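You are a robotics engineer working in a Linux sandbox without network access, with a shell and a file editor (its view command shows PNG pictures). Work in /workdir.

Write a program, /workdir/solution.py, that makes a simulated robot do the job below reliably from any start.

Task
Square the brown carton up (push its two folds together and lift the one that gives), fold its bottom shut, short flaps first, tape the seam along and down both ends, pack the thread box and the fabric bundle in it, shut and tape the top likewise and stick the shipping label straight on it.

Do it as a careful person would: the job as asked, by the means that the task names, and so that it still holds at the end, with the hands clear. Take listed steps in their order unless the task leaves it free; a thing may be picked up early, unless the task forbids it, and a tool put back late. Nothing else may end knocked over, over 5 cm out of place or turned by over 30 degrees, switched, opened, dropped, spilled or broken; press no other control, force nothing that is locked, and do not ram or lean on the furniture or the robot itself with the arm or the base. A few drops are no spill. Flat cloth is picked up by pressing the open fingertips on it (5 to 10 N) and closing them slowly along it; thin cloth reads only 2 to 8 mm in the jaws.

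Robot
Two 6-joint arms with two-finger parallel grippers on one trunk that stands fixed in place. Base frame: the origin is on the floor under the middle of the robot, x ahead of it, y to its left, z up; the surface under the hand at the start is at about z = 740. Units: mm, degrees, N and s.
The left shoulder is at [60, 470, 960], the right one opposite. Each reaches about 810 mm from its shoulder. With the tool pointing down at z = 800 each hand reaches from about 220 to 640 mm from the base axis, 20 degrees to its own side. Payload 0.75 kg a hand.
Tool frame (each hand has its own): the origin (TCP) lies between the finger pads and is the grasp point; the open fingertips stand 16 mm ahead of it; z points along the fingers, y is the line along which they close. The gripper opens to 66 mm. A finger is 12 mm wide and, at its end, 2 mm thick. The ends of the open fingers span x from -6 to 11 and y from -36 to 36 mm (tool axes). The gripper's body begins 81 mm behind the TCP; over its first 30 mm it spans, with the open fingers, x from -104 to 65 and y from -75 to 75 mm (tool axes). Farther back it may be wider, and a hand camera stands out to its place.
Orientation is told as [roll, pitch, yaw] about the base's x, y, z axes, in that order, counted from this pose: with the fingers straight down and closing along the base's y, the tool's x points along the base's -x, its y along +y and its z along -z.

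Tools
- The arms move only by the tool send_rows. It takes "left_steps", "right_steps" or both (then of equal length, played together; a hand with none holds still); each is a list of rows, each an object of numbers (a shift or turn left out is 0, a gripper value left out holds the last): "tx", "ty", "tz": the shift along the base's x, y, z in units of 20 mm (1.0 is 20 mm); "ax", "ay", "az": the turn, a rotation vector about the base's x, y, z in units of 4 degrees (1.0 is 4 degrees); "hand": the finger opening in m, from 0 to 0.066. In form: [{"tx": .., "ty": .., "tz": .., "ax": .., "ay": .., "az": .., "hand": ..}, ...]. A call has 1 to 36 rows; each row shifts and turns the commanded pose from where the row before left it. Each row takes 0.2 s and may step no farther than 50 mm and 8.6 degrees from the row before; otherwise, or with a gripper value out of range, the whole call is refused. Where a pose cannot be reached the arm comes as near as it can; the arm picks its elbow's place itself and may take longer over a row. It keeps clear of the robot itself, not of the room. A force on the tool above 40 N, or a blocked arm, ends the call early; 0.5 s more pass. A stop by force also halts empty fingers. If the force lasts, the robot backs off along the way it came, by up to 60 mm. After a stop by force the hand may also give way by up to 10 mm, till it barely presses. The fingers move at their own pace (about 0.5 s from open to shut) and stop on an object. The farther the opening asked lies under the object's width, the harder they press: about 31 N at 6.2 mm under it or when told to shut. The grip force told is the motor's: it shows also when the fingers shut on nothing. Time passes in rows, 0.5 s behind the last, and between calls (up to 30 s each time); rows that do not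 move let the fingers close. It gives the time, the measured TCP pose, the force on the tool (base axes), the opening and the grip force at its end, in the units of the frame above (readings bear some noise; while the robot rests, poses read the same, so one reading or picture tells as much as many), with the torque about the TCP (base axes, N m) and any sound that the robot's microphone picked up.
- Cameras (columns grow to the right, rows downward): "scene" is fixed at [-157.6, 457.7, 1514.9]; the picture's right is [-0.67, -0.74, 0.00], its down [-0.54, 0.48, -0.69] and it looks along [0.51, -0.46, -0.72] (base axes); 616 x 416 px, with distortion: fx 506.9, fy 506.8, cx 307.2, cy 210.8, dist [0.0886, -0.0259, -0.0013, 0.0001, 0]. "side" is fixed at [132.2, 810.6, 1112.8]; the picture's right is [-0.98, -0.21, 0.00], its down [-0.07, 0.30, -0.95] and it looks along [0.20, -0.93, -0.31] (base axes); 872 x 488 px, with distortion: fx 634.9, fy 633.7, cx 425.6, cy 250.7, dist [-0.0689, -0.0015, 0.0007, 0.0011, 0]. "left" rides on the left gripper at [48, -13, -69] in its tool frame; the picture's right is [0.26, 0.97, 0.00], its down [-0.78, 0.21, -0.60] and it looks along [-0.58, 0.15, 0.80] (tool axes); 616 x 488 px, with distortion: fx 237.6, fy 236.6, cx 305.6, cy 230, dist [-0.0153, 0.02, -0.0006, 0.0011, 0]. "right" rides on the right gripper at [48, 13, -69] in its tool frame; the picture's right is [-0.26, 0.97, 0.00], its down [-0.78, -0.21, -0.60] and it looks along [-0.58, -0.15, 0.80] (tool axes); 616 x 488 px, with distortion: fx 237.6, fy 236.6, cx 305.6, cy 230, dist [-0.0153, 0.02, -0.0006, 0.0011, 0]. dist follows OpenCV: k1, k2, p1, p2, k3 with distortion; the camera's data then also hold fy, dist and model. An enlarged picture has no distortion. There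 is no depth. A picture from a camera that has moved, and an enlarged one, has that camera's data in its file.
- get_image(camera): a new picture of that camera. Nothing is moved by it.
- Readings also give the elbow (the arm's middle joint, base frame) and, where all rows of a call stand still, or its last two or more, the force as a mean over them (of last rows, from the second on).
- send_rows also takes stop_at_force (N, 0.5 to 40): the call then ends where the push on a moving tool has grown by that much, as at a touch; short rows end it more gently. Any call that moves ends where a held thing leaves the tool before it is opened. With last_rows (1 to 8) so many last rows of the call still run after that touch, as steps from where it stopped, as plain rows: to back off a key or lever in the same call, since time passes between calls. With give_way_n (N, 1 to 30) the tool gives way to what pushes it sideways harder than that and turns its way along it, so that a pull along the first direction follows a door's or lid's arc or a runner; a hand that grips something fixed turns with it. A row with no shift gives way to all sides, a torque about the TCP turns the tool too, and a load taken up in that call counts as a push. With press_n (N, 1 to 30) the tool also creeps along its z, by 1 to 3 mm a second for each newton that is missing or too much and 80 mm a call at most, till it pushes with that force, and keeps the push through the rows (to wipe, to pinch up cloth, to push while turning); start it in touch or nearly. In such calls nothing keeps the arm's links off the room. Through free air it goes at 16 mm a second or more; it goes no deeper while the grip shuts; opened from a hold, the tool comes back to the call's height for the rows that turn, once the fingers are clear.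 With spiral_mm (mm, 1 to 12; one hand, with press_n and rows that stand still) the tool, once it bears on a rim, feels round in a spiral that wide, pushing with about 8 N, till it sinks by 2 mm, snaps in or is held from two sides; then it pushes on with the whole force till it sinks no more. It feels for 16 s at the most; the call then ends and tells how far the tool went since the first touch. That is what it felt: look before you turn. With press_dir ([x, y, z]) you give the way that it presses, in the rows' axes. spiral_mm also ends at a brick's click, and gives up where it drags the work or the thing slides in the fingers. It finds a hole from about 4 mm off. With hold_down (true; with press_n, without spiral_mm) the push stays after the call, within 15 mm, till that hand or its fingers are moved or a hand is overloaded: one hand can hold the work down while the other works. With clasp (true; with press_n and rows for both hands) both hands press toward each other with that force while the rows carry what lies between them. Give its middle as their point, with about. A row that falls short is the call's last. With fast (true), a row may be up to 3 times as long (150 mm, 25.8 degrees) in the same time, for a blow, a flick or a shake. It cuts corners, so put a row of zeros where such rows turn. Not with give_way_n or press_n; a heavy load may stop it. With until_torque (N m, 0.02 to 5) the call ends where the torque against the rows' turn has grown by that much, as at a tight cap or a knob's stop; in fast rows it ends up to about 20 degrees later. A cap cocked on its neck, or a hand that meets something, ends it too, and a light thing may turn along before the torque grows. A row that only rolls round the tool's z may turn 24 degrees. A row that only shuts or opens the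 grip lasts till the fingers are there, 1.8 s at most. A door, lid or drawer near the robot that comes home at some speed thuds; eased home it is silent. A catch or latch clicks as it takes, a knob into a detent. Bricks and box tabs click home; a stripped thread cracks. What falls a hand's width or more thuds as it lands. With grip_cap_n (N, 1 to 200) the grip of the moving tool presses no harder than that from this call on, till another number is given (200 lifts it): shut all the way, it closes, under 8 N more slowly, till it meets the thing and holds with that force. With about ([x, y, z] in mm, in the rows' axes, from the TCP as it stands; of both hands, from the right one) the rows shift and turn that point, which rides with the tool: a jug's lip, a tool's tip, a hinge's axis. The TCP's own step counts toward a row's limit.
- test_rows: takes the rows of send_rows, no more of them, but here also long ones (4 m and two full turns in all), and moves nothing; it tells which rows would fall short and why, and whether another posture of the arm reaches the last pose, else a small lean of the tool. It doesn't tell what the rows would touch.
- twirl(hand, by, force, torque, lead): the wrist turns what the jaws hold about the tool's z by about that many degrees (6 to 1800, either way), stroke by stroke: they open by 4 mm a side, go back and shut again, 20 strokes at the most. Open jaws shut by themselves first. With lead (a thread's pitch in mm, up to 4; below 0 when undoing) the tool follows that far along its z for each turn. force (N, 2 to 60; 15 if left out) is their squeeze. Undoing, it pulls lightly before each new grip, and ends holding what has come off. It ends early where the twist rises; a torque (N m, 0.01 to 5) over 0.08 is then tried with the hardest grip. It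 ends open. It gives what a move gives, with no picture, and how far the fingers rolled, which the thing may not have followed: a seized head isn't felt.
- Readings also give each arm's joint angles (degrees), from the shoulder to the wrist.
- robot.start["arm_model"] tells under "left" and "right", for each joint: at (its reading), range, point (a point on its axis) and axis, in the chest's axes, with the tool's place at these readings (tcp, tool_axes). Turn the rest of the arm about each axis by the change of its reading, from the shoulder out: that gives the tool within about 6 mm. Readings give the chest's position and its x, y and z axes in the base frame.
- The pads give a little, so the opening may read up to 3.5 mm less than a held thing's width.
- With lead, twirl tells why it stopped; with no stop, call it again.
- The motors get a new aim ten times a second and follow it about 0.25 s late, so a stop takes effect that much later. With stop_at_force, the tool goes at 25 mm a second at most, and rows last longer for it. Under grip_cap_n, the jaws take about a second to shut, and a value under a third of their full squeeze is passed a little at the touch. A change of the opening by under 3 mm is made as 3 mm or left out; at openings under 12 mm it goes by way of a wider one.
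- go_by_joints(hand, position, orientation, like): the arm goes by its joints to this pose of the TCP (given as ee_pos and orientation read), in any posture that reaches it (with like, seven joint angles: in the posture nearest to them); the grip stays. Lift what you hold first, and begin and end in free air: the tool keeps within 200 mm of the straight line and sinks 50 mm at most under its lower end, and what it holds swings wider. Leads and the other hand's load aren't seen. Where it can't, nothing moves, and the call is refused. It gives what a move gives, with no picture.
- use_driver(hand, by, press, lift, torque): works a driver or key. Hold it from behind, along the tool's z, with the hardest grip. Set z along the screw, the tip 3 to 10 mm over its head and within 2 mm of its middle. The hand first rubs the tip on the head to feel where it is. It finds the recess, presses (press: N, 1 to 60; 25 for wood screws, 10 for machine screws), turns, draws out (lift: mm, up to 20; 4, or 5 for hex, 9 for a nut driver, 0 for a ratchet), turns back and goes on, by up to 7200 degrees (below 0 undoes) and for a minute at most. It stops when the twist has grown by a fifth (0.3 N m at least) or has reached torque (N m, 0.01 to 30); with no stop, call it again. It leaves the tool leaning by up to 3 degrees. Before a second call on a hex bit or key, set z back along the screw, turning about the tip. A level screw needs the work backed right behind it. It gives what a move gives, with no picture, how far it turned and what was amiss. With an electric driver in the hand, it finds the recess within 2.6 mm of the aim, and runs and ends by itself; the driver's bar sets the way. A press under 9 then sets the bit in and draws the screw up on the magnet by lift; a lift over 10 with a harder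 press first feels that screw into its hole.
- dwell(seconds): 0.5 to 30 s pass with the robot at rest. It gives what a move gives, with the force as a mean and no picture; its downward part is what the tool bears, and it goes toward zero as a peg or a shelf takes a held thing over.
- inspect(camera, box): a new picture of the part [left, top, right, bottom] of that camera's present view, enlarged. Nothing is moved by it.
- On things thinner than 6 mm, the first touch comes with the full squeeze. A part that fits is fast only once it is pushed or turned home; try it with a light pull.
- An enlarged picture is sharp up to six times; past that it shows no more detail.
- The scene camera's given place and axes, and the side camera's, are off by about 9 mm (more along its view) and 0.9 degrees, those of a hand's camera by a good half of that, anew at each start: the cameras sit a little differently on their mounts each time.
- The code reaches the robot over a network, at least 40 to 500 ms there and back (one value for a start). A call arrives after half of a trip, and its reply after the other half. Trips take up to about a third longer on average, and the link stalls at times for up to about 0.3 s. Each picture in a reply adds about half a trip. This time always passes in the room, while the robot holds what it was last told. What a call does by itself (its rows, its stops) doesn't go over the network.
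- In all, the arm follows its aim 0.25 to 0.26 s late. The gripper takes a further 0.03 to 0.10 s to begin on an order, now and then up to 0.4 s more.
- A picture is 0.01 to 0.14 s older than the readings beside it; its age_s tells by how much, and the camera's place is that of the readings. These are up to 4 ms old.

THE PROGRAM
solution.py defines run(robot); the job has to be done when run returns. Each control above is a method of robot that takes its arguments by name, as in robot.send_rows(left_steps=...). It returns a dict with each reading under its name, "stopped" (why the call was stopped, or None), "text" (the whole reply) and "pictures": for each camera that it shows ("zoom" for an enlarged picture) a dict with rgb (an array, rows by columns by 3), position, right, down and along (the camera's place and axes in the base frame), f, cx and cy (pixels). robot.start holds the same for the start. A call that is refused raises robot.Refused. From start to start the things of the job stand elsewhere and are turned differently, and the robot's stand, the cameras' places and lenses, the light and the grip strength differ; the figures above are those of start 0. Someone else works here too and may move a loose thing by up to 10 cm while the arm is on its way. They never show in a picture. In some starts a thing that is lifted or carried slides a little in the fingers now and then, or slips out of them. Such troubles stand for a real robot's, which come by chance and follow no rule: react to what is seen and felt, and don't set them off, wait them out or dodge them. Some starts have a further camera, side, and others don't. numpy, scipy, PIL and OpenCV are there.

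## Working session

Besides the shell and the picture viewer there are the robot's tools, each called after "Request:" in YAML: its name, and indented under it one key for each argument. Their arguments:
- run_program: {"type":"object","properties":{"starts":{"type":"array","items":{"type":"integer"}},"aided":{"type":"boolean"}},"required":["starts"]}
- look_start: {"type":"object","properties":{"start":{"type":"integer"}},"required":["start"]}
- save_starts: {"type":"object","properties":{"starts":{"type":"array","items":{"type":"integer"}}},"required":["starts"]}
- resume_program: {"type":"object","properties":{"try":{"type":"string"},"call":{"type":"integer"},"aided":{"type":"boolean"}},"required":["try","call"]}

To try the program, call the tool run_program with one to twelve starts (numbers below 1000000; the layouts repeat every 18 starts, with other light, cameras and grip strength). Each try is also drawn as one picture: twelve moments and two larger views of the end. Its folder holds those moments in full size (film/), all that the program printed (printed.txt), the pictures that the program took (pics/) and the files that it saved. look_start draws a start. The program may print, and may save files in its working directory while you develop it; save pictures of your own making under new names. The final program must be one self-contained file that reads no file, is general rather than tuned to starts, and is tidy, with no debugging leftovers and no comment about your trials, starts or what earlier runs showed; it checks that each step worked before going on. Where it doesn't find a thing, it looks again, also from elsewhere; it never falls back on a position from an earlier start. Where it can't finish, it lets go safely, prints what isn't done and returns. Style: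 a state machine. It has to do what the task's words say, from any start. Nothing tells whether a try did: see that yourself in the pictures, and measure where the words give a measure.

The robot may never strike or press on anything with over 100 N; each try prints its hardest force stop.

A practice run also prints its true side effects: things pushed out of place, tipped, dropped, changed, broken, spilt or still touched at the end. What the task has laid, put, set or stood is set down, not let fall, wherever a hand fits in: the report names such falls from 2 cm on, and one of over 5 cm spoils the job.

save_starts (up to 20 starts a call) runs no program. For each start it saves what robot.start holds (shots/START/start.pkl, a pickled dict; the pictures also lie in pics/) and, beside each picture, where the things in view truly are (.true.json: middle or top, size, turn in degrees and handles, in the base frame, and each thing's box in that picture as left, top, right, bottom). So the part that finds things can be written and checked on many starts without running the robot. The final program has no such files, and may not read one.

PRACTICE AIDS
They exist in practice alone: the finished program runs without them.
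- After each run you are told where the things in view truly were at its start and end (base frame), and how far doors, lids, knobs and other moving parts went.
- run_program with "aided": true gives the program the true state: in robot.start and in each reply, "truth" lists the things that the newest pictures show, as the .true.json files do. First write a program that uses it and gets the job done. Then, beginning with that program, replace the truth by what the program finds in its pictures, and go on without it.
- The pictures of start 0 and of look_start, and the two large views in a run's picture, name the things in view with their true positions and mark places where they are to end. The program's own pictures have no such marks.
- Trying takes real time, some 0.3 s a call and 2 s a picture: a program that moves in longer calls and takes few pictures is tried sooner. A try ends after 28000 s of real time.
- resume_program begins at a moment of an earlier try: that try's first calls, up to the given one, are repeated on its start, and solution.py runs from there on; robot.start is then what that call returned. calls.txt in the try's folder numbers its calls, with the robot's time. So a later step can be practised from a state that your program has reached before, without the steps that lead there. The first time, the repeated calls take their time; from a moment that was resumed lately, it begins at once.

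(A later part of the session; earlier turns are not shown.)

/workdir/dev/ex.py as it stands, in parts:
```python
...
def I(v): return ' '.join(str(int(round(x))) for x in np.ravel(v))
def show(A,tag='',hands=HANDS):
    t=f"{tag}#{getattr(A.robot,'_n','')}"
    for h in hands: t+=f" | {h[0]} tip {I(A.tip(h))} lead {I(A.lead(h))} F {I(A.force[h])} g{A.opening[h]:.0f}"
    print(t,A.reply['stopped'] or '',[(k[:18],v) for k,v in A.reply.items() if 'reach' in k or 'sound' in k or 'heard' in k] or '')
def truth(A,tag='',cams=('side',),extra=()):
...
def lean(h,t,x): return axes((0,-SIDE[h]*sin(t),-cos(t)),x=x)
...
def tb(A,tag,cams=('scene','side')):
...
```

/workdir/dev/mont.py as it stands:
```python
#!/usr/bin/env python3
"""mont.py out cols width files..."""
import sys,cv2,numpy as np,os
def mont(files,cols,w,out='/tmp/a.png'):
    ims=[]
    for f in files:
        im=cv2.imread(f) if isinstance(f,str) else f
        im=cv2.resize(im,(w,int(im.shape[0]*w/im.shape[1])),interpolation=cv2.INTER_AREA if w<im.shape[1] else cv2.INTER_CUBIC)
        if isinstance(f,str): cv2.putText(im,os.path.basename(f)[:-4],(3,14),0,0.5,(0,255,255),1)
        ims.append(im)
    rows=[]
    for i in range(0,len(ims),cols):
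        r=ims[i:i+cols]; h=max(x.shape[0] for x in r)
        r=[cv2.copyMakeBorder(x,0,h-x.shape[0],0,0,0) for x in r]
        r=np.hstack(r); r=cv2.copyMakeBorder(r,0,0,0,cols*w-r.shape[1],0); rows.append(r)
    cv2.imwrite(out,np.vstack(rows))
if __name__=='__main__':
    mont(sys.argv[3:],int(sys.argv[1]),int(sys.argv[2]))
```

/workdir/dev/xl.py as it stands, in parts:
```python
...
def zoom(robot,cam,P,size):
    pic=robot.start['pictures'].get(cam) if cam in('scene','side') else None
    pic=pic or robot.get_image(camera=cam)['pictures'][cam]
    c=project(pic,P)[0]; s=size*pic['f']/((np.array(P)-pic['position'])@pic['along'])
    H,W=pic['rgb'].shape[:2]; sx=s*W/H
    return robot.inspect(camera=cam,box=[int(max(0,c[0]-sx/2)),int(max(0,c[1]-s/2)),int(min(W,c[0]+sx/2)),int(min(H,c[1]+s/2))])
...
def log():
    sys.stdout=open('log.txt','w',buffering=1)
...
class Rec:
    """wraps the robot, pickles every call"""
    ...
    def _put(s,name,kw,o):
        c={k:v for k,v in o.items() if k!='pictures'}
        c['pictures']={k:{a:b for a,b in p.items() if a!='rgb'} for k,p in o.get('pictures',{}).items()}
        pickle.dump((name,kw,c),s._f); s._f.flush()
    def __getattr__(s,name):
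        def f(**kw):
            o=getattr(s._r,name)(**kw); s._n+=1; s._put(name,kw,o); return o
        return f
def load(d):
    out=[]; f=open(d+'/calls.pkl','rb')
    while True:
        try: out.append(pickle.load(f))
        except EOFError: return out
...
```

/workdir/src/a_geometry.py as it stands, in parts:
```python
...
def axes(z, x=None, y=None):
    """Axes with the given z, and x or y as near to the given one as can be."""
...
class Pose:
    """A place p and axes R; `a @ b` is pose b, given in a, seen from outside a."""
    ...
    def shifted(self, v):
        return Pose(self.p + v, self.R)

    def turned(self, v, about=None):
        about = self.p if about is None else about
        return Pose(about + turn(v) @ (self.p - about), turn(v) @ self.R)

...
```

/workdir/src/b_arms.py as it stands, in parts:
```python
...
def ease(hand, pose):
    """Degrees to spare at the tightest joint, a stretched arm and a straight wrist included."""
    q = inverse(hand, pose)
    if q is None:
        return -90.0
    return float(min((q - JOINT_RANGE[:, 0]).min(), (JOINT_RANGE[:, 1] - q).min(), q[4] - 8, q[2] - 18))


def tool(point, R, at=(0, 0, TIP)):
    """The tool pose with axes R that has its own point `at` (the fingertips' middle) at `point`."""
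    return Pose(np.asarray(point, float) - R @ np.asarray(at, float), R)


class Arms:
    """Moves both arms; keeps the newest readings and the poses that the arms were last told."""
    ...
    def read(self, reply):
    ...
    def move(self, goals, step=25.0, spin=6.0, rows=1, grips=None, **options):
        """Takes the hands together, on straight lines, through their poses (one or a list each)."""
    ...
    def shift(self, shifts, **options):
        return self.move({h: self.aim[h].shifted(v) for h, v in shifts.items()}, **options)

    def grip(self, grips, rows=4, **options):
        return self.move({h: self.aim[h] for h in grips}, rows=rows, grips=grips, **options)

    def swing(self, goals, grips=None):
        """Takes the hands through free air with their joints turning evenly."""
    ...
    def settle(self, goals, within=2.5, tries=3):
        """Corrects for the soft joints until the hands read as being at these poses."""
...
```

Request:
resume_program:
  try: "026_start0"
  call: 47
  aided: true

```text
start 0: the program ran to its end; ended at 121 s after 52 calls; force stops 1, the hardest at 40 N; side effects: none; picture: runs/028_start0/film.png
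truly, at the start (base frame, mm): brown carton middle [345.0, 10.0, 742.0], turned -90.0 degrees; thread box middle [261.0, 295.0, 762.0], turned -78.0 degrees; brown carton inside top [300.0, 10.0, 818.0], turned -90.0 degrees; fabric bundle middle [465.0, -490.0, 759.0], turned 2.0 degrees; shipping label middle [485.0, 275.0, 815.0], turned -90.0 degrees; label feeder middle [511.0, 275.0, 777.0], turned -90.0 degrees; brown carton back wall middle [345.0, -140.0, 751.0], turned to 178.0 degrees (shut 90.0, open 0.0); brown carton back bottom flap middle [256.0, -140.0, 751.0], turned to 0.0 degrees (shut 90.0, open 0.0); brown carton back top flap middle [434.0, -140.0, 751.0], turned to 0.0 degrees (shut 90.0, open 0.0); brown carton left top flap middle [430.0, 40.0, 748.0], turned to 0.0 degrees (shut 90.0, open 0.0); brown carton front bottom flap middle [256.0, 10.0, 742.0], turned to 0.0 degrees (shut 90.0, open 0.0); brown carton left wall middle [345.0, 40.0, 748.0], turned to 2.0 degrees (shut 90.0, open 0.0); brown carton front top flap middle [434.0, 10.0, 742.0], turned to 0.0 degrees (shut 90.0, open 0.0); brown carton left bottom flap middle [260.0, 40.0, 748.0], turned to 0.0 degrees (shut 90.0, open 0.0); red tape gun middle [374.0, -366.0, 769.0], turned 10.0 degrees; leaflet middle [704.0, -65.0, 873.0], turned -90.0 degrees
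truly, at the end (base frame, mm): brown carton middle [264.0, -15.0, 866.0], turned -88.0 degrees; thread box middle [261.0, 295.0, 762.0], turned -78.0 degrees; brown carton inside top [341.0, -13.0, 911.0], turned -88.0 degrees; fabric bundle middle [465.0, -490.0, 759.0], turned 2.0 degrees; shipping label middle [485.0, 275.0, 815.0], turned -90.0 degrees; brown carton right bottom flap middle [344.0, -92.0, 936.0], turned to 52.7 degrees (shut 90.0, open 0.0); brown carton left bottom flap middle [337.0, 57.0, 930.0], turned to 63.4 degrees (shut 90.0, open 0.0); brown carton right wall middle [344.0, -123.0, 866.0], turned to 87.5 degrees (shut 90.0, open 0.0); brown carton front bottom flap middle [264.0, -15.0, 955.0], turned to 0.7 degrees (shut 90.0, open 0.0); brown carton left wall middle [338.0, 91.0, 866.0], turned to 87.5 degrees (shut 90.0, open 0.0); brown carton back bottom flap middle [419.0, -17.0, 955.0], turned to -1.5 degrees (shut 90.0, open 0.0); brown carton back wall middle [418.0, -17.0, 866.0], turned to 92.5 degrees (shut 90.0, open 0.0); brown carton right top flap middle [344.0, -123.0, 782.0], turned to 0.0 degrees (shut 90.0, open 0.0); brown carton left top flap middle [338.0, 91.0, 782.0], turned to 0.0 degrees (shut 90.0, open 0.0); brown carton front top flap middle [265.0, -15.0, 778.0], turned to 1.0 degrees (shut 90.0, open 0.0); brown carton back top flap middle [417.0, -17.0, 778.0], turned to 0.8 degrees (shut 90.0, open 0.0)
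truly, parts that move: brown carton back wall turns from 90 (shut) to 0 (open) degrees: 178 at the start, 91.3 to 178 on the way, 92.5 at the end; brown carton back bottom flap turns from 90 (shut) to 0 (open) degrees: 0 at the start, -1.5 to 0.1 on the way, -1.5 at the end; brown carton back top flap turns from 90 (shut) to 0 (open) degrees: 0 at the start, -0.1 to 3.5 on the way, 0.8 at the end; brown carton left top flap turns from 90 (shut) to 0 (open) degrees: 0 at the start, 0 to 0 on the way, 0 at the end; brown carton front bottom flap turns from 90 (shut) to 0 (open) degrees: 0 at the start, -2.5 to 0.7 on the way, 0.7 at the end; brown carton left wall turns from 90 (shut) to 0 (open) degrees: 2 at the start, 2 to 88.7 on the way, 87.5 at the end; brown carton front top flap turns from 90 (shut) to 0 (open) degrees: 0 at the start, -1.1 to 1.5 on the way, 1 at the end; brown carton left bottom flap turns from 90 (shut) to 0 (open) degrees: 0 at the start, -13 to 110.1 on the way, 63.4 at the end
```

```bash
cd /workdir; cat runs/028*/log.txt
```

```text
   T start c 346 -10 818 x -2 100 0 z 100 2 0 kw=93 lw=87 rw=87
[31.501371329465684, 28.884053025871424]
before#6 | l tip 211 101 875 lead -4 -3 -6 F 2 7 2 g50 | r tip 210 -119 875 lead 2 6 -10 F 1 -9 1 g50  
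pinched#11 | l tip 258 105 848 lead -2 0 -8 F 2 0 1 g2 | r tip 258 -126 850 lead 2 4 -4 F 2 5 -1 g2  
   T  c 349 -10 820 x 0 100 0 z 100 0 0 kw=91 lbf=-13 lw=89 rbf=-11 rw=89
ease [[32, 45, 41, 40, 42, 46, 52, 58, 50, 43, 36, 28, 21, 24], [32, 42, 38, 38, 41, 46, 52, 57, 50, 42, 35, 28, 22, 24]]
carried#13 | l tip 284 102 961 lead 1 2 3 F -2 -1 -5 g2 | r tip 288 -127 967 lead 4 2 0 F -1 0 -6 g2  
   T  c 340 -15 883 x 0 100 -4 z 78 -3 -63 kw=93 lbf=-11 lw=87 rbf=-12 rw=87
carried#16 | l tip 362 100 975 lead 0 0 -4 F -15 11 -4 g2 | r tip 364 -129 973 lead 3 1 -8 F -15 -10 -7 g2  
   T  c 332 -16 882 x -1 100 -2 z -1 -2 -100 kw=92 lbf=-11 lw=88 rbf=-11 rw=88
carried#19 | l tip 363 100 965 lead -2 0 -8 F 2 -1 4 g2 | r tip 366 -128 965 lead 1 1 -13 F 4 4 5 g2  
   T  c 334 -16 872 x -1 100 -3 z -1 -3 -100 kw=92 lbf=-10 lw=88 rbf=-11 rw=88
   T stood c 338 -16 866 x -3 100 0 z 0 0 -100 kw=92 lw=88 rw=88
fold 90#29 | l tip 343 38 926 lead -5 -2 -13 F 2 0 9 g30 | r tip 339 -71 930 lead -1 2 -17 F 2 1 8 g30  
   T  c 339 -16 866 x -4 100 0 z 0 0 -100 kw=92 lbf=77 lw=88 rbf=74 rw=88
   T rest c 338 -16 866 x -3 100 0 z 0 0 -100 kw=93 lbf=40 lw=87 rbf=38 rw=87
fold 120#37 | l tip 345 37 911 lead -6 5 -27 F 5 -6 21 g31 | r tip 340 -71 917 lead -2 -4 -33 F 8 6 28 g30  
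   T  c 343 -16 866 x -4 100 0 z 0 0 -100 ktf=4 kw=93 fbf=-2 lbf=95 lw=87 rbf=89 rw=87
   T rest c 339 -16 866 x -3 100 0 z 0 0 -100 kw=93 lbf=51 lw=87 rbf=48 rw=87
fold 140#45 | l tip 345 39 899 lead 0 0 0 F -2 0 -6 g30 | r tip 340 -72 920 lead 0 0 0 F -8 -7 0 g30 stopped in row 20 (right hand): the force on the tool passed its limit at 40 N (the readings are from after the stop); the commanded pose is now the measured one 
   T  c 344 -16 866 x -3 100 0 z 0 0 -100 ktf=3 kw=92 lbf=110 lw=88 rbf=86 rw=88
   T rest c 341 -16 866 x -3 100 0 z 0 0 -100 kw=92 lbf=63 lw=88 rbf=53 rw=88
```

```bash
cd /workdir
tail -4 runs/028*/calls.txt | tr '\n' ';'
cat > solution.py <<'E'
exec(open('/workdir/dev/ex.py').read())
def run(robot):
    log(); robot=Rec(robot); A=Arms(robot)
    A.shift({h:(0,SIDE[h]*30,90) for h in HANDS})
    T=tb(A,'start'); c=T['B'].p; yaw=T['B'].yaw-90
    B=Pose(c,rz(yaw-90))   # frame that is upright at the end: x along the seam, left flap +y
    def pin(h,x,t,out): 
        s=SIDE[h]; return Pose((x,s*76.7,107),axes((sin(t),0,-cos(t)),x=(-1,0,0))).turned((-s*out,0,0),vec(0,s*75,50))
    rel={'left':pin('left',-35,35,10),'right':pin('right',20,0,14)}
    g={h:B@rel[h] for h in HANDS}
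    pre={h:p.shifted(-55*p.R[:,2]) for h,p in g.items()}
    moves=[Pose(c+(vec(420,-30,c[2])-c)*s+(0,0,12),rz((yaw-90)*(1-s))) for s in np.arange(10)/9]; moves.append(moves[-1].shifted((0,0,-16)))
    print('ease',[[int(ease(h,pre[h]))]+[int(ease(h,m@rel[h])) for m in moves] for h in HANDS])
    if not A.swing(pre,grips={'left':56,'right':56}): return show(A)
    A.settle(pre); show(A,'before')
    if not A.shift({h:55*g[h].R[:,2] for h in HANDS},step=10): return show(A)
    A.settle(g); A.grip({'left':0,'right':0},rows=5); show(A,'pinched'); tb(A,'',('side',))
    rel={h:B.inv()@A.aim[h] for h in HANDS}
    ok=A.move({h:[m@rel[h] for m in moves] for h in HANDS},step=14,spin=4); show(A,'carried')
    if not ok: return
    A.grip({'left':50,'right':50}); A.shift({h:-50*A.at[h].R[:,2] for h in HANDS}); T=tb(A,'stood'); c=T['B'].p
    zh=c[2]+50.5
    def f(h,a,r=58): return tool((c[0],c[1]+SIDE[h]*(75-r*sin(a)+3.5*cos(a)),zh+r*cos(a)+3.5*sin(a)),lean(h,40,(0,-SIDE[h],0)),(6,0,TIP))
    g={h:f(h,0).shifted((0,SIDE[h]*35,0)) for h in HANDS}
    A.swing({h:p.shifted((0,0,60)) for h,p in g.items()},grips={'left':50,'right':50}); A.move(g); A.settle(g)
    for lo,top in((0,30),(30,60),(60,90)):
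        ok=A.move({h:[f(h,a,50) for a in np.arange(lo,top+1,10)] for h in HANDS},step=6); show(A,f'fold {top}'); T=tb(A,'')
        zoom(robot,'scene',c+(0,0,50),400)
        if not ok: return
E
```

```text
96 117.3 s inspect;97 120.7 s send_rows;98 120.8 s get_image;99 121.0 s get_image;
```

Request:
resume_program:
  try: "028_start0"
  call: 97
  aided: true

```text
start 0: the program ran to its end; ended at 161 s after 35 calls; force stops 3, the hardest at 49 N; side effects: mo carton back bottom is still touched; mo carton right bottom is still touched; picture: runs/029_start0/film.png
truly, at the start (base frame, mm): brown carton middle [345.0, 10.0, 742.0], turned -90.0 degrees; thread box middle [261.0, 295.0, 762.0], turned -78.0 degrees; brown carton inside top [300.0, 10.0, 818.0], turned -90.0 degrees; fabric bundle middle [465.0, -490.0, 759.0], turned 2.0 degrees; shipping label middle [485.0, 275.0, 815.0], turned -90.0 degrees; label feeder middle [511.0, 275.0, 777.0], turned -90.0 degrees; brown carton back wall middle [345.0, -140.0, 751.0], turned to 178.0 degrees (shut 90.0, open 0.0); brown carton back bottom flap middle [256.0, -140.0, 751.0], turned to 0.0 degrees (shut 90.0, open 0.0); brown carton back top flap middle [434.0, -140.0, 751.0], turned to 0.0 degrees (shut 90.0, open 0.0); brown carton left top flap middle [430.0, 40.0, 748.0], turned to 0.0 degrees (shut 90.0, open 0.0); brown carton front bottom flap middle [256.0, 10.0, 742.0], turned to 0.0 degrees (shut 90.0, open 0.0); brown carton left wall middle [345.0, 40.0, 748.0], turned to 2.0 degrees (shut 90.0, open 0.0); brown carton front top flap middle [434.0, 10.0, 742.0], turned to 0.0 degrees (shut 90.0, open 0.0); brown carton left bottom flap middle [260.0, 40.0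, 748.0], turned to 0.0 degrees (shut 90.0, open 0.0); red tape gun middle [374.0, -366.0, 769.0], turned 10.0 degrees; leaflet middle [704.0, -65.0, 873.0], turned -90.0 degrees
truly, at the end (base frame, mm): brown carton middle [412.0, -202.0, 866.0], turned -20.0 degrees; thread box middle [261.0, 295.0, 762.0], turned -78.0 degrees; brown carton inside top [439.0, -130.0, 911.0], turned -20.0 degrees; fabric bundle middle [465.0, -490.0, 759.0], turned 2.0 degrees; shipping label middle [485.0, 275.0, 815.0], turned -90.0 degrees; brown carton back bottom flap middle [472.0, -60.0, 955.0], turned to 0.4 degrees (shut 90.0, open 0.0); brown carton right bottom flap middle [512.0, -155.0, 932.0], turned to 60.0 degrees (shut 90.0, open 0.0); brown carton left bottom flap middle [375.0, -108.0, 925.0], turned to 72.1 degrees (shut 90.0, open 0.0); brown carton front bottom flap middle [412.0, -201.0, 955.0], turned to 0.6 degrees (shut 90.0, open 0.0); brown carton back wall middle [472.0, -60.0, 866.0], turned to 92.5 degrees (shut 90.0, open 0.0); brown carton right wall middle [542.0, -168.0, 866.0], turned to 87.5 degrees (shut 90.0, open 0.0); brown carton left wall middle [342.0, -93.0, 866.0], turned to 87.5 degrees (shut 90.0, open 0.0); brown carton back top flap middle [471.0, -61.0, 778.0], turned to 1.0 degrees (shut 90.0, open 0.0); brown carton front top flap middle [412.0, -202.0, 778.0], turned to 0.1 degrees (shut 90.0, open 0.0); brown carton left top flap middle [342.0, -93.0, 782.0], turned to 0.0 degrees (shut 90.0, open 0.0); leaflet middle [704.0, -65.0, 873.0], turned -90.0 degrees
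truly, parts that move: brown carton back wall turns from 90 (shut) to 0 (open) degrees: 178 at the start, 91.2 to 178 on the way, 92.5 at the end; brown carton back bottom flap turns from 90 (shut) to 0 (open) degrees: 0 at the start, -6.6 to 0.4 on the way, 0.4 at the end; brown carton back top flap turns from 90 (shut) to 0 (open) degrees: 0 at the start, 0 to 3.4 on the way, 1 at the end; brown carton left top flap turns from 90 (shut) to 0 (open) degrees: 0 at the start, 0 to 0 on the way, 0 at the end; brown carton front bottom flap turns from 90 (shut) to 0 (open) degrees: 0 at the start, -2.3 to 5.2 on the way, 0.6 at the end; brown carton left wall turns from 90 (shut) to 0 (open) degrees: 2 at the start, 2 to 88.8 on the way, 87.5 at the end; brown carton front top flap turns from 90 (shut) to 0 (open) degrees: 0 at the start, -4.8 to 2.6 on the way, 0.1 at the end; brown carton left bottom flap turns from 90 (shut) to 0 (open) degrees: 0 at the start, -13 to 134.7 on the way, 72.1 at the end
```

```bash
cd /workdir; cat runs/029*/log.txt; python3 dev/mont.py 3 500 runs/029_start0/pics/*zoom.png
```

```text
   T start c 341 -10 866 x -5 100 0 z 0 0 -100 kw=92 lbf=72 lw=88 rbf=49 rw=88
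ease [[42, 38, 43, 43, 36, 31, 28, 28, 31, 37, 44, 42], [13, 13, 25, 38, 53, 55, 55, 56, 53, 49, 43, 43]]
before#7 | l tip 431 53 1004 lead -4 4 14 F 17 -12 3 g56 | r tip 242 -34 1010 lead -1 0 -4 F -3 -12 -4 g56  
pinched#10 | l tip 426 25 964 lead -4 -3 -1 F 6 -3 0 g3 | r tip 263 -30 993 lead 1 -1 -9 F -1 1 9 g0  
   T  c 346 -4 868 x 4 100 0 z 3 0 -100 kbf=-7 kw=93 ftf=3 lbf=72 lw=87 rbf=49 rw=87
carried#12 | l tip 394 54 980 lead -2 -1 -20 F 0 -2 3 g2 | r tip 438 -108 986 lead 1 -1 -6 F 4 2 5 g0  
   T stood c 456 -72 885 x -91 41 0 z -14 -32 -94 kw=92 lbf=72 lw=88 rbf=49 rw=88
fold 30#21 | l tip 457 -11 992 lead -1 -2 -16 F -17 13 -6 g50 | r tip 453 -132 978 lead 3 3 -1 F -12 -7 -2 g50  
   T  c 430 -129 866 x -91 41 0 z 0 0 -100 kw=92 lbf=72 lw=88 rbf=49 rw=88
fold 60#26 | l tip 456 -30 973 lead -1 -3 -14 F -15 15 -3 g50 | r tip 453 -112 960 lead 3 3 -1 F -12 -8 0 g50  
   T  c 430 -129 866 x -91 41 0 z 0 0 -100 kw=92 lbf=72 lw=88 rbf=49 rw=88
fold 90#31 | l tip 459 -38 954 lead -3 -3 -20 F 2 -2 4 g50 | r tip 457 -101 944 lead -1 0 -9 F 4 0 6 g50  
   T  c 442 -131 866 x -94 35 0 z 0 0 -100 kw=92 lbf=72 lw=88 rbf=60 rw=88
```

View /tmp/a.png

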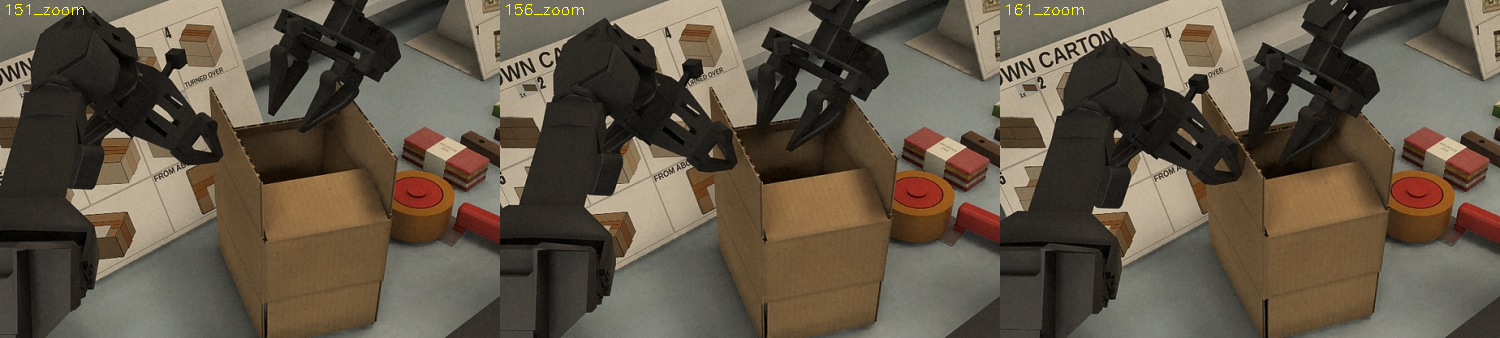

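```bash
cd /workdir; python3 - <<'E'
import re
s=open('dev/xl.py').read()
s=s.replace("s._n+=1; s._put(name,kw,o); return o","s._n+=1; s._put(name,kw,o)\n            w=[str(o.get('stopped'))[:90]]*bool(o.get('stopped'))+[k[:12]+str(v)[:80] for k,v in o.items() if 'out of reach' in k or 'sound' in k or 'heard' in k]\n            if w: print('  !!',s._n,w)\n            return o")
open('dev/xl.py','w').write(s)
s=open('dev/ex.py').read()
s=s.replace("""print(t,A.reply['stopped'] or '',[(k[:18],v) for k,v in A.reply.items() if 'reach' in k or 'sound' in k or 'heard' in k] or '')""","print(t)")
open('dev/ex.py','w').write(s)
import sys; sys.path.insert(0,'dev')
from xl import *
for i,(n,k,o) in enumerate(load('runs/029_start0')[:13]):
    if n=='send_rows': print(i,len(k.get('left_steps',[])),o['left_ee_pos'],o['right_ee_pos'],str(o['stopped'])[:70],[(a,b) for a,b in o.items() if 'reach' in a or 'clear' in a],o['left_ft_force'],o['right_ft_force'])
E
python3 dev/mont.py 2 700 $(ls runs/029_start0/pics/*side.png | tail -6 | head -2)
```

```text
1 4 [337.1, 85.4, 971.7] [339.2, -105.6, 1009.7] None [] [0.2, -0.8, -6.6] [-2.1, 0.1, -6.8]
4 24 [432.4, 59.4, 1019.8] [239.4, -34.7, 1026.1] None [] [-11.5, 8.3, -2.6] [-4.9, -15.3, -7.2]
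5 2 [433.9, 59.3, 1003.5] [239.5, -34.5, 1026.3] None [] [12.3, -9.8, 3.3] [-3.7, -13.9, -5.4]
6 2 [433.3, 60.9, 1010.1] [239.5, -34.3, 1026.5] None [] [16.4, -13.1, 2.4] [-3.1, -12.7, -4.9]
7 2 [433.2, 62.1, 1017.3] [238.5, -34.2, 1025.8] None [] [16.7, -12.4, 2.8] [-3.4, -12.4, -4.0]
8 6 [425.2, 33.1, 995.8] [256.9, -31.8, 998.9] None [] [1.8, -0.2, 4.5] [1.1, 5.3, 30.1]
9 2 [424.2, 31.5, 976.2] [258.8, -32.7, 998.9] stopped in row 2 (right hand): the force on the tool passed its limit  [] [-3.7, 3.1, -5.8] [-3.0, -7.6, -1.0]
10 5 [428.1, 34.2, 976.9] [258.1, -31.5, 1008.0] None [] [5.7, -3.4, -0.2] [-0.6, 1.3, 9.3]
12 30 [384.5, 55.9, 992.5] [438.8, -112.4, 1001.0] None [] [0.2, -2.2, 3.1] [3.8, 2.3, 5.2]
```

View /tmp/a.png

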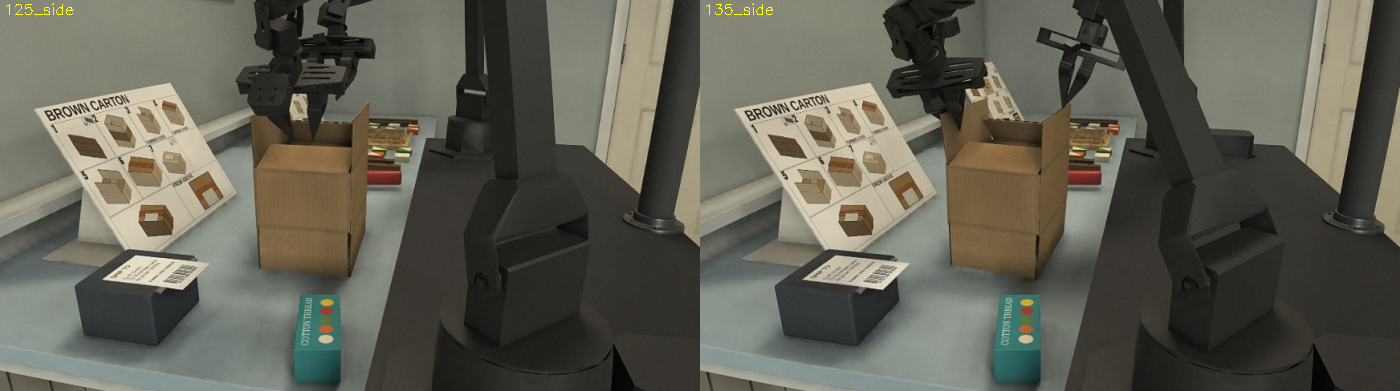

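```bash
cd /workdir; python3 - <<'E'
exec(open('/workdir/dev/ex.py').read())
C=xl.load('runs/029_start0')
class R: pass
for i in(7,8,9,10):
    r=R(); r.start=C[i][2]; A=Arms(r); p=A.at['right']; w=A.opening['right']/2
    print(i,I(p((0,w,16))),'|',I(p((0,-w,16))),A.joints['right'],C[i][2]['right_ft_torque'],C[i][2]['right_elbow'],A.joints['left'])
print([ (t['name'],t.get('centre'),t.get('now')) for t in C[3][2]['truth'] if 'bottom' in t['name']])
print(C[8][1]['right_steps'][0]); print(C[9][2]['text'][-900:])
E
```

```text
7 270 -33 1017 | 215 -36 1003 [ 73.3  18.7  72.4 -13.4  84.3 160.9] [0.17, 0.05, 0.11] [104.0, -324.0, 1225.0] [ 36.4  28.   65.5  34.   72.7 -54. ]
8 289 -30 992 | 234 -32 975 [ 71.8  18.8  77.9 -15.1  75.9 162.7] [-0.32, -0.54, -0.27] [108.0, -324.9, 1225.0] [ 39.8  29.5  67.4  34.   65.9 -54.3]
9 290 -31 992 | 237 -32 975 [ 71.7  18.2  78.9 -15.5  74.6 162.9] [0.22, -0.24, 0.09] [107.1, -326.8, 1226.1] [ 39.9  31.4  67.6  34.4  65.7 -55.1]
10 263 -30 993 | 263 -30 993 [ 71.8  17.3  78.5 -15.6  74.5 163. ] [-0.14, 0.03, -0.03] [105.9, -331.2, 1229.2] [ 39.5  31.4  67.5  34.1  65.8 -56.1]
[('brown carton left bottom flap', [336.0, 61.0, 925.0], 72.4), ('brown carton right bottom flap', [345.0, -87.0, 938.0], 49.4), ('brown carton front bottom flap', [263.0, -10.0, 955.0], -1.1), ('brown carton back bottom flap', [418.0, -9.0, 955.0], -1.1)]
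{'tx': 0.11075887152051109, 'ty': 0.0051999470197422685, 'tz': -0.44471887454316744, 'ax': 0.0, 'ay': 0.0, 'az': 0.0}
t_ft_torque: [-0.24, -0.17, 0.16]
left_grip_width: 56.4
left_grasp_force: 0.1
left_joint angles: [39.9, 31.4, 0.0, 67.6, 34.4, 65.7, -55.1]
left_elbow: [219.3, 337.0, 1185.1]
right_ee_pos: [258.8, -32.7, 998.9]
right_orientation: [17.1, 3.0, -87.7]
right_ft_force: [-3.0, -7.6, -1.0]
right_ft_torque: [0.22, -0.24, 0.09]
right_grip_width: 56.4
right_grasp_force: 0.2
right_joint angles: [71.7, 18.2, 0.0, 78.9, -15.5, 74.6, 162.9]
right_elbow: [107.1, -326.8, 1226.1]
left joints allow a turn about the tool's z of: [120.0, -230.0]
right joints allow a turn about the tool's z of: [10.0, -330.0]
chest position: [-0.2, -0.1, 960.0]
chest axes: [[1.0, 0.0, 0.0001], [0.0, 1.0, 0.0], [-0.0001, 0.0, 1.0]]
stops so far: 3, the hardest at 49 N
stopped in row 2 (right hand): the force on the tool passed its limit at 43 N (the readings are from after the stop); the commanded pose is now the measured one
```

```bash
cd /workdir
python3 - <<'E'
s=open('solution.py').read()
s=s.replace("pre={h:p.shifted(-55*p.R[:,2]) for h,p in g.items()}","out={h:B.R@vec(0,SIDE[h]*12,0) for h in HANDS}; pre={h:p.shifted(vec(0,0,60)-out[h]) for h,p in g.items()}")
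s=s.replace("'left':56,'right':56","'left':66,'right':66")
s=s.replace("if not A.shift({h:55*g[h].R[:,2] for h in HANDS},step=10): return show(A)","if not A.shift({h:(0,0,-60) for h in HANDS},step=10): return show(A)\n    A.shift(out)")
s=s.replace("    rel={h:B.inv()@A.aim[h]","    if min(A.opening.values())<1: return\n    rel={h:B.inv()@A.aim[h]")
open('solution.py','w').write(s)
E
```

```text
(no output)
```

Request:
resume_program:
  try: "028_start0"
  call: 97
  aided: true

```text
start 0: the program ran to its end; ended at 160 s after 32 calls; force stops 2, the hardest at 49 N; side effects: mo carton back bottom is still touched; mo carton front bottom is still touched; picture: runs/030_start0/film.png
truly, at the start (base frame, mm): brown carton middle [345.0, 10.0, 742.0], turned -90.0 degrees; thread box middle [261.0, 295.0, 762.0], turned -78.0 degrees; brown carton inside top [300.0, 10.0, 818.0], turned -90.0 degrees; fabric bundle middle [465.0, -490.0, 759.0], turned 2.0 degrees; shipping label middle [485.0, 275.0, 815.0], turned -90.0 degrees; label feeder middle [511.0, 275.0, 777.0], turned -90.0 degrees; brown carton back wall middle [345.0, -140.0, 751.0], turned to 178.0 degrees (shut 90.0, open 0.0); brown carton back bottom flap middle [256.0, -140.0, 751.0], turned to 0.0 degrees (shut 90.0, open 0.0); brown carton back top flap middle [434.0, -140.0, 751.0], turned to 0.0 degrees (shut 90.0, open 0.0); brown carton left top flap middle [430.0, 40.0, 748.0], turned to 0.0 degrees (shut 90.0, open 0.0); brown carton front bottom flap middle [256.0, 10.0, 742.0], turned to 0.0 degrees (shut 90.0, open 0.0); brown carton left wall middle [345.0, 40.0, 748.0], turned to 2.0 degrees (shut 90.0, open 0.0); brown carton front top flap middle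 [434.0, 10.0, 742.0], turned to 0.0 degrees (shut 90.0, open 0.0); brown carton left bottom flap middle [260.0, 40.0, 748.0], turned to 0.0 degrees (shut 90.0, open 0.0); red tape gun middle [374.0, -366.0, 769.0], turned 10.0 degrees; leaflet middle [704.0, -65.0, 873.0], turned -90.0 degrees
truly, at the end (base frame, mm): brown carton middle [416.0, -114.0, 866.0], turned -1.0 degrees; thread box middle [261.0, 295.0, 762.0], turned -78.0 degrees; brown carton inside top [417.0, -37.0, 911.0], turned -1.0 degrees; fabric bundle middle [465.0, -490.0, 759.0], turned 2.0 degrees; shipping label middle [485.0, 275.0, 815.0], turned -90.0 degrees; brown carton front bottom flap middle [416.0, -112.0, 955.0], turned to 2.1 degrees (shut 90.0, open 0.0); brown carton back bottom flap middle [415.0, 37.0, 955.0], turned to 5.2 degrees (shut 90.0, open 0.0); brown carton back wall middle [415.0, 40.0, 866.0], turned to 89.0 degrees (shut 90.0, open 0.0); brown carton right bottom flap middle [493.0, -38.0, 938.0], turned to 49.3 degrees (shut 90.0, open 0.0); brown carton left bottom flap middle [345.0, -35.0, 925.0], turned to 72.0 degrees (shut 90.0, open 0.0); brown carton right wall middle [522.0, -38.0, 866.0], turned to 91.0 degrees (shut 90.0, open 0.0); brown carton front top flap middle [416.0, -113.0, 778.0], turned to 1.0 degrees (shut 90.0, open 0.0); brown carton left wall middle [308.0, -35.0, 866.0], turned to 91.0 degrees (shut 90.0, open 0.0); brown carton back top flap middle [415.0, 41.0, 778.0], turned to -0.9 degrees (shut 90.0, open 0.0); brown carton right top flap middle [522.0, -38.0, 782.0], turned to 0.0 degrees (shut 90.0, open 0.0); brown carton left top flap middle [308.0, -35.0, 782.0], turned to 0.0 degrees (shut 90.0, open 0.0)
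truly, parts that move: brown carton back wall turns from 90 (shut) to 0 (open) degrees: 178 at the start, 89 to 178 on the way, 89 at the end; brown carton back bottom flap turns from 90 (shut) to 0 (open) degrees: 0 at the start, -7.3 to 5.3 on the way, 5.2 at the end; brown carton back top flap turns from 90 (shut) to 0 (open) degrees: 0 at the start, -1.7 to 1.5 on the way, -0.9 at the end; brown carton left top flap turns from 90 (shut) to 0 (open) degrees: 0 at the start, 0 to 0 on the way, 0 at the end; brown carton front bottom flap turns from 90 (shut) to 0 (open) degrees: 0 at the start, -15.1 to 2.8 on the way, 2.1 at the end; brown carton left wall turns from 90 (shut) to 0 (open) degrees: 2 at the start, 2 to 91 on the way, 91 at the end; brown carton front top flap turns from 90 (shut) to 0 (open) degrees: 0 at the start, 0 to 2.4 on the way, 1 at the end; brown carton left bottom flap turns from 90 (shut) to 0 (open) degrees: 0 at the start, 0 to 134.7 on the way, 72 at the end
```

```bash
cd /workdir; cat runs/030*/log.txt; python3 dev/mont.py 3 500 $(ls runs/030_start0/pics/*zoom.png | tail -3)
```

```text
   T start c 341 -10 866 x -5 100 0 z 0 0 -100 kw=92 lbf=72 lw=88 rbf=49 rw=88
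ease [[40, 38, 43, 43, 36, 31, 28, 28, 31, 37, 44, 42], [16, 13, 25, 38, 53, 55, 55, 56, 53, 49, 43, 43]]
before#7 | l tip 412 19 1020 lead -4 6 16 F 15 -14 3 g66 | r tip 267 -33 1014 lead -1 -2 -4 F 2 4 6 g66
pinched#13 | l tip 423 18 960 lead 1 3 -4 F -8 6 0 g2 | r tip 257 -34 954 lead -2 0 9 F 4 5 0 g3
   T  c 341 -11 866 x -1 100 0 z -1 0 -100 kbf=-7 kw=91 fbf=-11 lbf=72 lw=89 rbf=49 rw=89
carried#15 | l tip 393 51 962 lead 0 4 -11 F 1 -2 5 g2 | r tip 438 -115 964 lead 1 -3 -5 F 3 3 4 g2
   T stood c 417 -38 866 x -100 6 0 z 0 0 -100 kw=92 fbf=-5 lbf=72 lw=88 rbf=49 rw=88
fold 30#23 | l tip 435 43 957 lead -18 -22 0 F -12 32 1 g50 | r tip 430 -121 953 lead -13 25 4 F -13 -31 0 g50
   T  c 416 -37 866 x -100 1 0 z 0 0 -100 kbf=5 kw=89 fbf=3 lbf=72 lw=91 rbf=49 rw=91
  !! 28 ['stopped in row 5 (left hand): the force on the tool passed its limit at 40 N (the readings']
fold 60#28 | l tip 443 44 950 lead 0 0 0 F 2 2 1 g50 | r tip 437 -122 945 lead 0 0 0 F 7 2 1 g50
   T  c 416 -37 866 x -100 1 0 z 0 0 -100 kbf=5 kw=89 fbf=2 lbf=72 lw=91 rbf=49 rw=91
```

View /tmp/a.png

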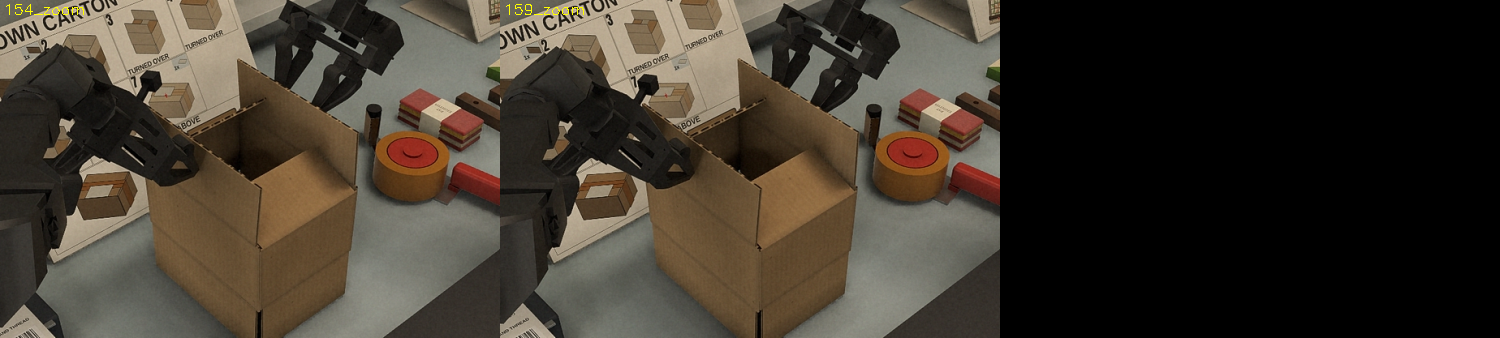

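```bash
cd /workdir
cat > solution.py <<'E'
exec(open('/workdir/dev/ex.py').read())
def run(robot):
    log(); robot=Rec(robot); A=Arms(robot)
    A.shift({h:(0,SIDE[h]*10,90) for h in HANDS})
    T=tb(A,'start'); c=T['B'].p
    zh=c[2]+46.5
    def f(h,a,r=60):
        R=lean(h,18,(0,-SIDE[h],0))@rz(55*SIDE[h])
        return tool((c[0],c[1]+SIDE[h]*(105-r*sin(a)+3.5*cos(a)),zh+r*cos(a)+3.5*sin(a)),R,(2,0,TIP))
    print([[int(ease(h,f(h,a))) for a in(0,90,135)] for h in HANDS])
    g={h:f(h,40) for h in HANDS}
    A.swing({h:p.shifted((0,0,60)) for h,p in g.items()},grips={'left':0,'right':0}); A.move(g); A.settle(g)
    for hold in(0,3,10,30):
        if not A.move({h:[f(h,a).shifted((0,0,-6)) for a in np.arange(50,141,10)] for h in HANDS},step=10): return
        show(A,f'hold {hold}')
        if hold: robot.dwell(seconds=hold)
        tb(A,'',('scene',))
        if hold==0: zoom(robot,'scene',c+(0,0,50),400)
        A.move({h:[f(h,a) for a in np.arange(130,30,-20)] for h in HANDS},step=14); tb(A,'rest',('scene',))
    robot.dwell(seconds=30); tb(A,'later',('scene',))
E
```

```text
(no output)
```

Request:
resume_program:
  try: "028_start0"
  call: 97
  aided: true

```text
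start 0: the program ran to its end; ended at 233 s after 31 calls; force stops 1, the hardest at 49 N; side effects: none; picture: runs/031_start0/film.png
truly, at the start (base frame, mm): brown carton middle [345.0, 10.0, 742.0], turned -90.0 degrees; thread box middle [261.0, 295.0, 762.0], turned -78.0 degrees; brown carton inside top [300.0, 10.0, 818.0], turned -90.0 degrees; fabric bundle middle [465.0, -490.0, 759.0], turned 2.0 degrees; shipping label middle [485.0, 275.0, 815.0], turned -90.0 degrees; label feeder middle [511.0, 275.0, 777.0], turned -90.0 degrees; brown carton back wall middle [345.0, -140.0, 751.0], turned to 178.0 degrees (shut 90.0, open 0.0); brown carton back bottom flap middle [256.0, -140.0, 751.0], turned to 0.0 degrees (shut 90.0, open 0.0); brown carton back top flap middle [434.0, -140.0, 751.0], turned to 0.0 degrees (shut 90.0, open 0.0); brown carton left top flap middle [430.0, 40.0, 748.0], turned to 0.0 degrees (shut 90.0, open 0.0); brown carton front bottom flap middle [256.0, 10.0, 742.0], turned to 0.0 degrees (shut 90.0, open 0.0); brown carton left wall middle [345.0, 40.0, 748.0], turned to 2.0 degrees (shut 90.0, open 0.0); brown carton front top flap middle [434.0, 10.0, 742.0], turned to 0.0 degrees (shut 90.0, open 0.0); brown carton left bottom flap middle [260.0, 40.0, 748.0], turned to 0.0 degrees (shut 90.0, open 0.0); red tape gun middle [374.0, -366.0, 769.0], turned 10.0 degrees; leaflet middle [704.0, -65.0, 873.0], turned -90.0 degrees
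truly, at the end (base frame, mm): brown carton middle [262.0, -9.0, 866.0], turned -88.0 degrees; thread box middle [261.0, 295.0, 762.0], turned -78.0 degrees; brown carton inside top [339.0, -7.0, 911.0], turned -88.0 degrees; fabric bundle middle [465.0, -490.0, 759.0], turned 2.0 degrees; shipping label middle [485.0, 275.0, 815.0], turned -90.0 degrees; brown carton right bottom flap middle [342.0, -79.0, 920.0], turned to 79.7 degrees (shut 90.0, open 0.0); brown carton left bottom flap middle [335.0, 59.0, 921.0], turned to 78.5 degrees (shut 90.0, open 0.0); brown carton back bottom flap middle [416.0, -11.0, 955.0], turned to -1.1 degrees (shut 90.0, open 0.0); brown carton right wall middle [342.0, -117.0, 866.0], turned to 87.4 degrees (shut 90.0, open 0.0); brown carton left wall middle [336.0, 97.0, 866.0], turned to 87.4 degrees (shut 90.0, open 0.0); brown carton front bottom flap middle [261.0, -9.0, 955.0], turned to -1.0 degrees (shut 90.0, open 0.0); brown carton back wall middle [415.0, -11.0, 866.0], turned to 92.6 degrees (shut 90.0, open 0.0); brown carton right top flap middle [341.0, -117.0, 782.0], turned to 0.0 degrees (shut 90.0, open 0.0); brown carton left top flap middle [336.0, 97.0, 782.0], turned to -0.0 degrees (shut 90.0, open 0.0); brown carton back top flap middle [416.0, -11.0, 778.0], turned to -0.5 degrees (shut 90.0, open 0.0); brown carton front top flap middle [263.0, -9.0, 778.0], turned to 1.5 degrees (shut 90.0, open 0.0)
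truly, parts that move: brown carton back wall turns from 90 (shut) to 0 (open) degrees: 178 at the start, 92 to 178 on the way, 92.6 at the end; brown carton back bottom flap turns from 90 (shut) to 0 (open) degrees: 0 at the start, -1.1 to 0 on the way, -1.1 at the end; brown carton back top flap turns from 90 (shut) to 0 (open) degrees: 0 at the start, -1.4 to 0.9 on the way, -0.5 at the end; brown carton left top flap turns from 90 (shut) to 0 (open) degrees: 0 at the start, 0 to 0 on the way, -0 at the end; brown carton front bottom flap turns from 90 (shut) to 0 (open) degrees: 0 at the start, -1 to 0 on the way, -1 at the end; brown carton left wall turns from 90 (shut) to 0 (open) degrees: 2 at the start, 2 to 88 on the way, 87.4 at the end; brown carton front top flap turns from 90 (shut) to 0 (open) degrees: 0 at the start, 0 to 2.6 on the way, 1.5 at the end; brown carton left bottom flap turns from 90 (shut) to 0 (open) degrees: 0 at the start, 0 to 134.7 on the way, 78.5 at the end
```

```bash
cd /workdir; cat runs/031*/log.txt
```

```text
   T start c 341 -8 866 x -4 100 0 z 0 0 -100 kw=92 lbf=72 lw=88 rbf=49 rw=88
[[56, 46, 43], [56, 48, 41]]
hold 0#9 | l tip 342 52 871 lead 1 4 -9 F 2 -4 5 g0 | r tip 344 -63 878 lead -1 -9 -16 F 8 12 15 g0
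   T  c 343 -3 867 x -5 100 0 z 0 0 -100 kw=93 lbf=132 lw=87 rbf=132 rw=87
   T rest c 342 -6 866 x -4 100 0 z 0 0 -100 kw=92 ftf=2 lbf=75 lw=88 rbf=71 rw=88
hold 3#15 | l tip 342 51 872 lead 0 5 -9 F 3 -6 8 g0 | r tip 343 -64 877 lead -1 -9 -14 F 8 14 14 g0
   T  c 342 -4 866 x -4 100 0 z 0 0 -100 kw=93 lbf=132 lw=87 rbf=132 rw=87
   T rest c 341 -8 866 x -4 100 0 z 0 0 -100 kw=92 ftf=2 lbf=78 lw=88 rbf=78 rw=88
hold 10#20 | l tip 342 50 873 lead 0 6 -10 F 6 -11 10 g0 | r tip 343 -65 875 lead -1 -8 -12 F 8 14 14 g0
   T  c 340 -8 866 x -3 100 0 z 0 0 -100 kw=93 ftf=2 lbf=132 lw=87 rbf=132 rw=87
   T rest c 340 -9 866 x -3 100 0 z 0 0 -100 kw=92 lbf=78 lw=88 rbf=79 rw=88
hold 30#25 | l tip 343 49 875 lead 0 7 -12 F 8 -12 12 g0 | r tip 343 -66 874 lead 0 -7 -11 F 7 12 13 g0
   T  c 338 -9 866 x -3 100 0 z 0 0 -100 kw=93 ftf=3 lbf=131 lw=87 rbf=132 rw=87
   T rest c 338 -10 866 x -3 100 0 z 0 0 -100 kw=93 lbf=78 lw=87 rbf=80 rw=87
   T later c 338 -10 866 x -3 100 0 z 0 0 -100 kw=93 lbf=78 lw=87 rbf=80 rw=87
```

```bash
cd /workdir
tail -3 runs/031*/calls.txt | tr '\n' ';'
python3 - <<'E'
s=open('runs/030_start0/solution.py').read()
s=s.replace("for lo,top in((0,30),(30,60),(60,90)):","for lo,top in((0,20),(20,40),(40,60),(60,90)):").replace("        zoom(robot,'scene',c+(0,0,50),400)\n","        if not ok or top==90: zoom(robot,'scene',c+(0,0,50),400)\n").replace("f(h,a,50)","f(h,a,58)").replace("T=tb(A,'')","T=tb(A,'',('scene',))")
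open('solution.py','w').write(s)
E
```

```text
126 201.7 s get_image;127 232.4 s dwell;128 232.4 s get_image;
```

Request:
resume_program:
  try: "031_start0"
  call: 127
  aided: true

```text
start 0: the program ran to its end; ended at 273 s after 30 calls; force stops 2, the hardest at 49 N; side effects: mo carton back bottom is still touched; mo carton front bottom is still touched; picture: runs/032_start0/film.png
truly, at the start (base frame, mm): brown carton middle [345.0, 10.0, 742.0], turned -90.0 degrees; thread box middle [261.0, 295.0, 762.0], turned -78.0 degrees; brown carton inside top [300.0, 10.0, 818.0], turned -90.0 degrees; fabric bundle middle [465.0, -490.0, 759.0], turned 2.0 degrees; shipping label middle [485.0, 275.0, 815.0], turned -90.0 degrees; label feeder middle [511.0, 275.0, 777.0], turned -90.0 degrees; brown carton back wall middle [345.0, -140.0, 751.0], turned to 178.0 degrees (shut 90.0, open 0.0); brown carton back bottom flap middle [256.0, -140.0, 751.0], turned to 0.0 degrees (shut 90.0, open 0.0); brown carton back top flap middle [434.0, -140.0, 751.0], turned to 0.0 degrees (shut 90.0, open 0.0); brown carton left top flap middle [430.0, 40.0, 748.0], turned to 0.0 degrees (shut 90.0, open 0.0); brown carton front bottom flap middle [256.0, 10.0, 742.0], turned to 0.0 degrees (shut 90.0, open 0.0); brown carton left wall middle [345.0, 40.0, 748.0], turned to 2.0 degrees (shut 90.0, open 0.0); brown carton front top flap middle [434.0, 10.0, 742.0], turned to 0.0 degrees (shut 90.0, open 0.0); brown carton left bottom flap middle [260.0, 40.0, 748.0], turned to 0.0 degrees (shut 90.0, open 0.0); red tape gun middle [374.0, -366.0, 769.0], turned 10.0 degrees; leaflet middle [704.0, -65.0, 873.0], turned -90.0 degrees
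truly, at the end (base frame, mm): brown carton middle [456.0, -97.0, 866.0], turned -2.0 degrees; thread box middle [261.0, 295.0, 762.0], turned -78.0 degrees; brown carton inside top [458.0, -20.0, 911.0], turned -2.0 degrees; fabric bundle middle [465.0, -490.0, 759.0], turned 2.0 degrees; shipping label middle [485.0, 275.0, 815.0], turned -90.0 degrees; brown carton front bottom flap middle [456.0, -89.0, 954.0], turned to 12.0 degrees (shut 90.0, open 0.0); brown carton back bottom flap middle [461.0, 47.0, 954.0], turned to 15.0 degrees (shut 90.0, open 0.0); brown carton left bottom flap middle [389.0, -18.0, 921.0], turned to 78.4 degrees (shut 90.0, open 0.0); brown carton right bottom flap middle [528.0, -22.0, 920.0], turned to 80.2 degrees (shut 90.0, open 0.0); brown carton back wall middle [461.0, 57.0, 866.0], turned to 90.3 degrees (shut 90.0, open 0.0); brown carton left wall middle [352.0, -17.0, 866.0], turned to 89.7 degrees (shut 90.0, open 0.0); brown carton right wall middle [565.0, -23.0, 866.0], turned to 89.7 degrees (shut 90.0, open 0.0); brown carton front top flap middle [456.0, -95.0, 778.0], turned to 2.7 degrees (shut 90.0, open 0.0); brown carton back top flap middle [461.0, 58.0, 778.0], turned to -2.3 degrees (shut 90.0, open 0.0); brown carton left top flap middle [352.0, -17.0, 782.0], turned to -0.0 degrees (shut 90.0, open 0.0); brown carton right top flap middle [565.0, -23.0, 781.0], turned to 0.0 degrees (shut 90.0, open 0.0)
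truly, parts that move: brown carton back wall turns from 90 (shut) to 0 (open) degrees: 178 at the start, 90.3 to 178 on the way, 90.3 at the end; brown carton back bottom flap turns from 90 (shut) to 0 (open) degrees: 0 at the start, -7.4 to 15.1 on the way, 15 at the end; brown carton back top flap turns from 90 (shut) to 0 (open) degrees: 0 at the start, -2.3 to 1.3 on the way, -2.3 at the end; brown carton left top flap turns from 90 (shut) to 0 (open) degrees: 0 at the start, 0 to 0 on the way, -0 at the end; brown carton front bottom flap turns from 90 (shut) to 0 (open) degrees: 0 at the start, -17.1 to 12 on the way, 12 at the end; brown carton left wall turns from 90 (shut) to 0 (open) degrees: 2 at the start, 2 to 89.7 on the way, 89.7 at the end; brown carton front top flap turns from 90 (shut) to 0 (open) degrees: 0 at the start, 0 to 2.7 on the way, 2.7 at the end; brown carton left bottom flap turns from 90 (shut) to 0 (open) degrees: 0 at the start, 0 to 134.7 on the way, 78.4 at the end
```

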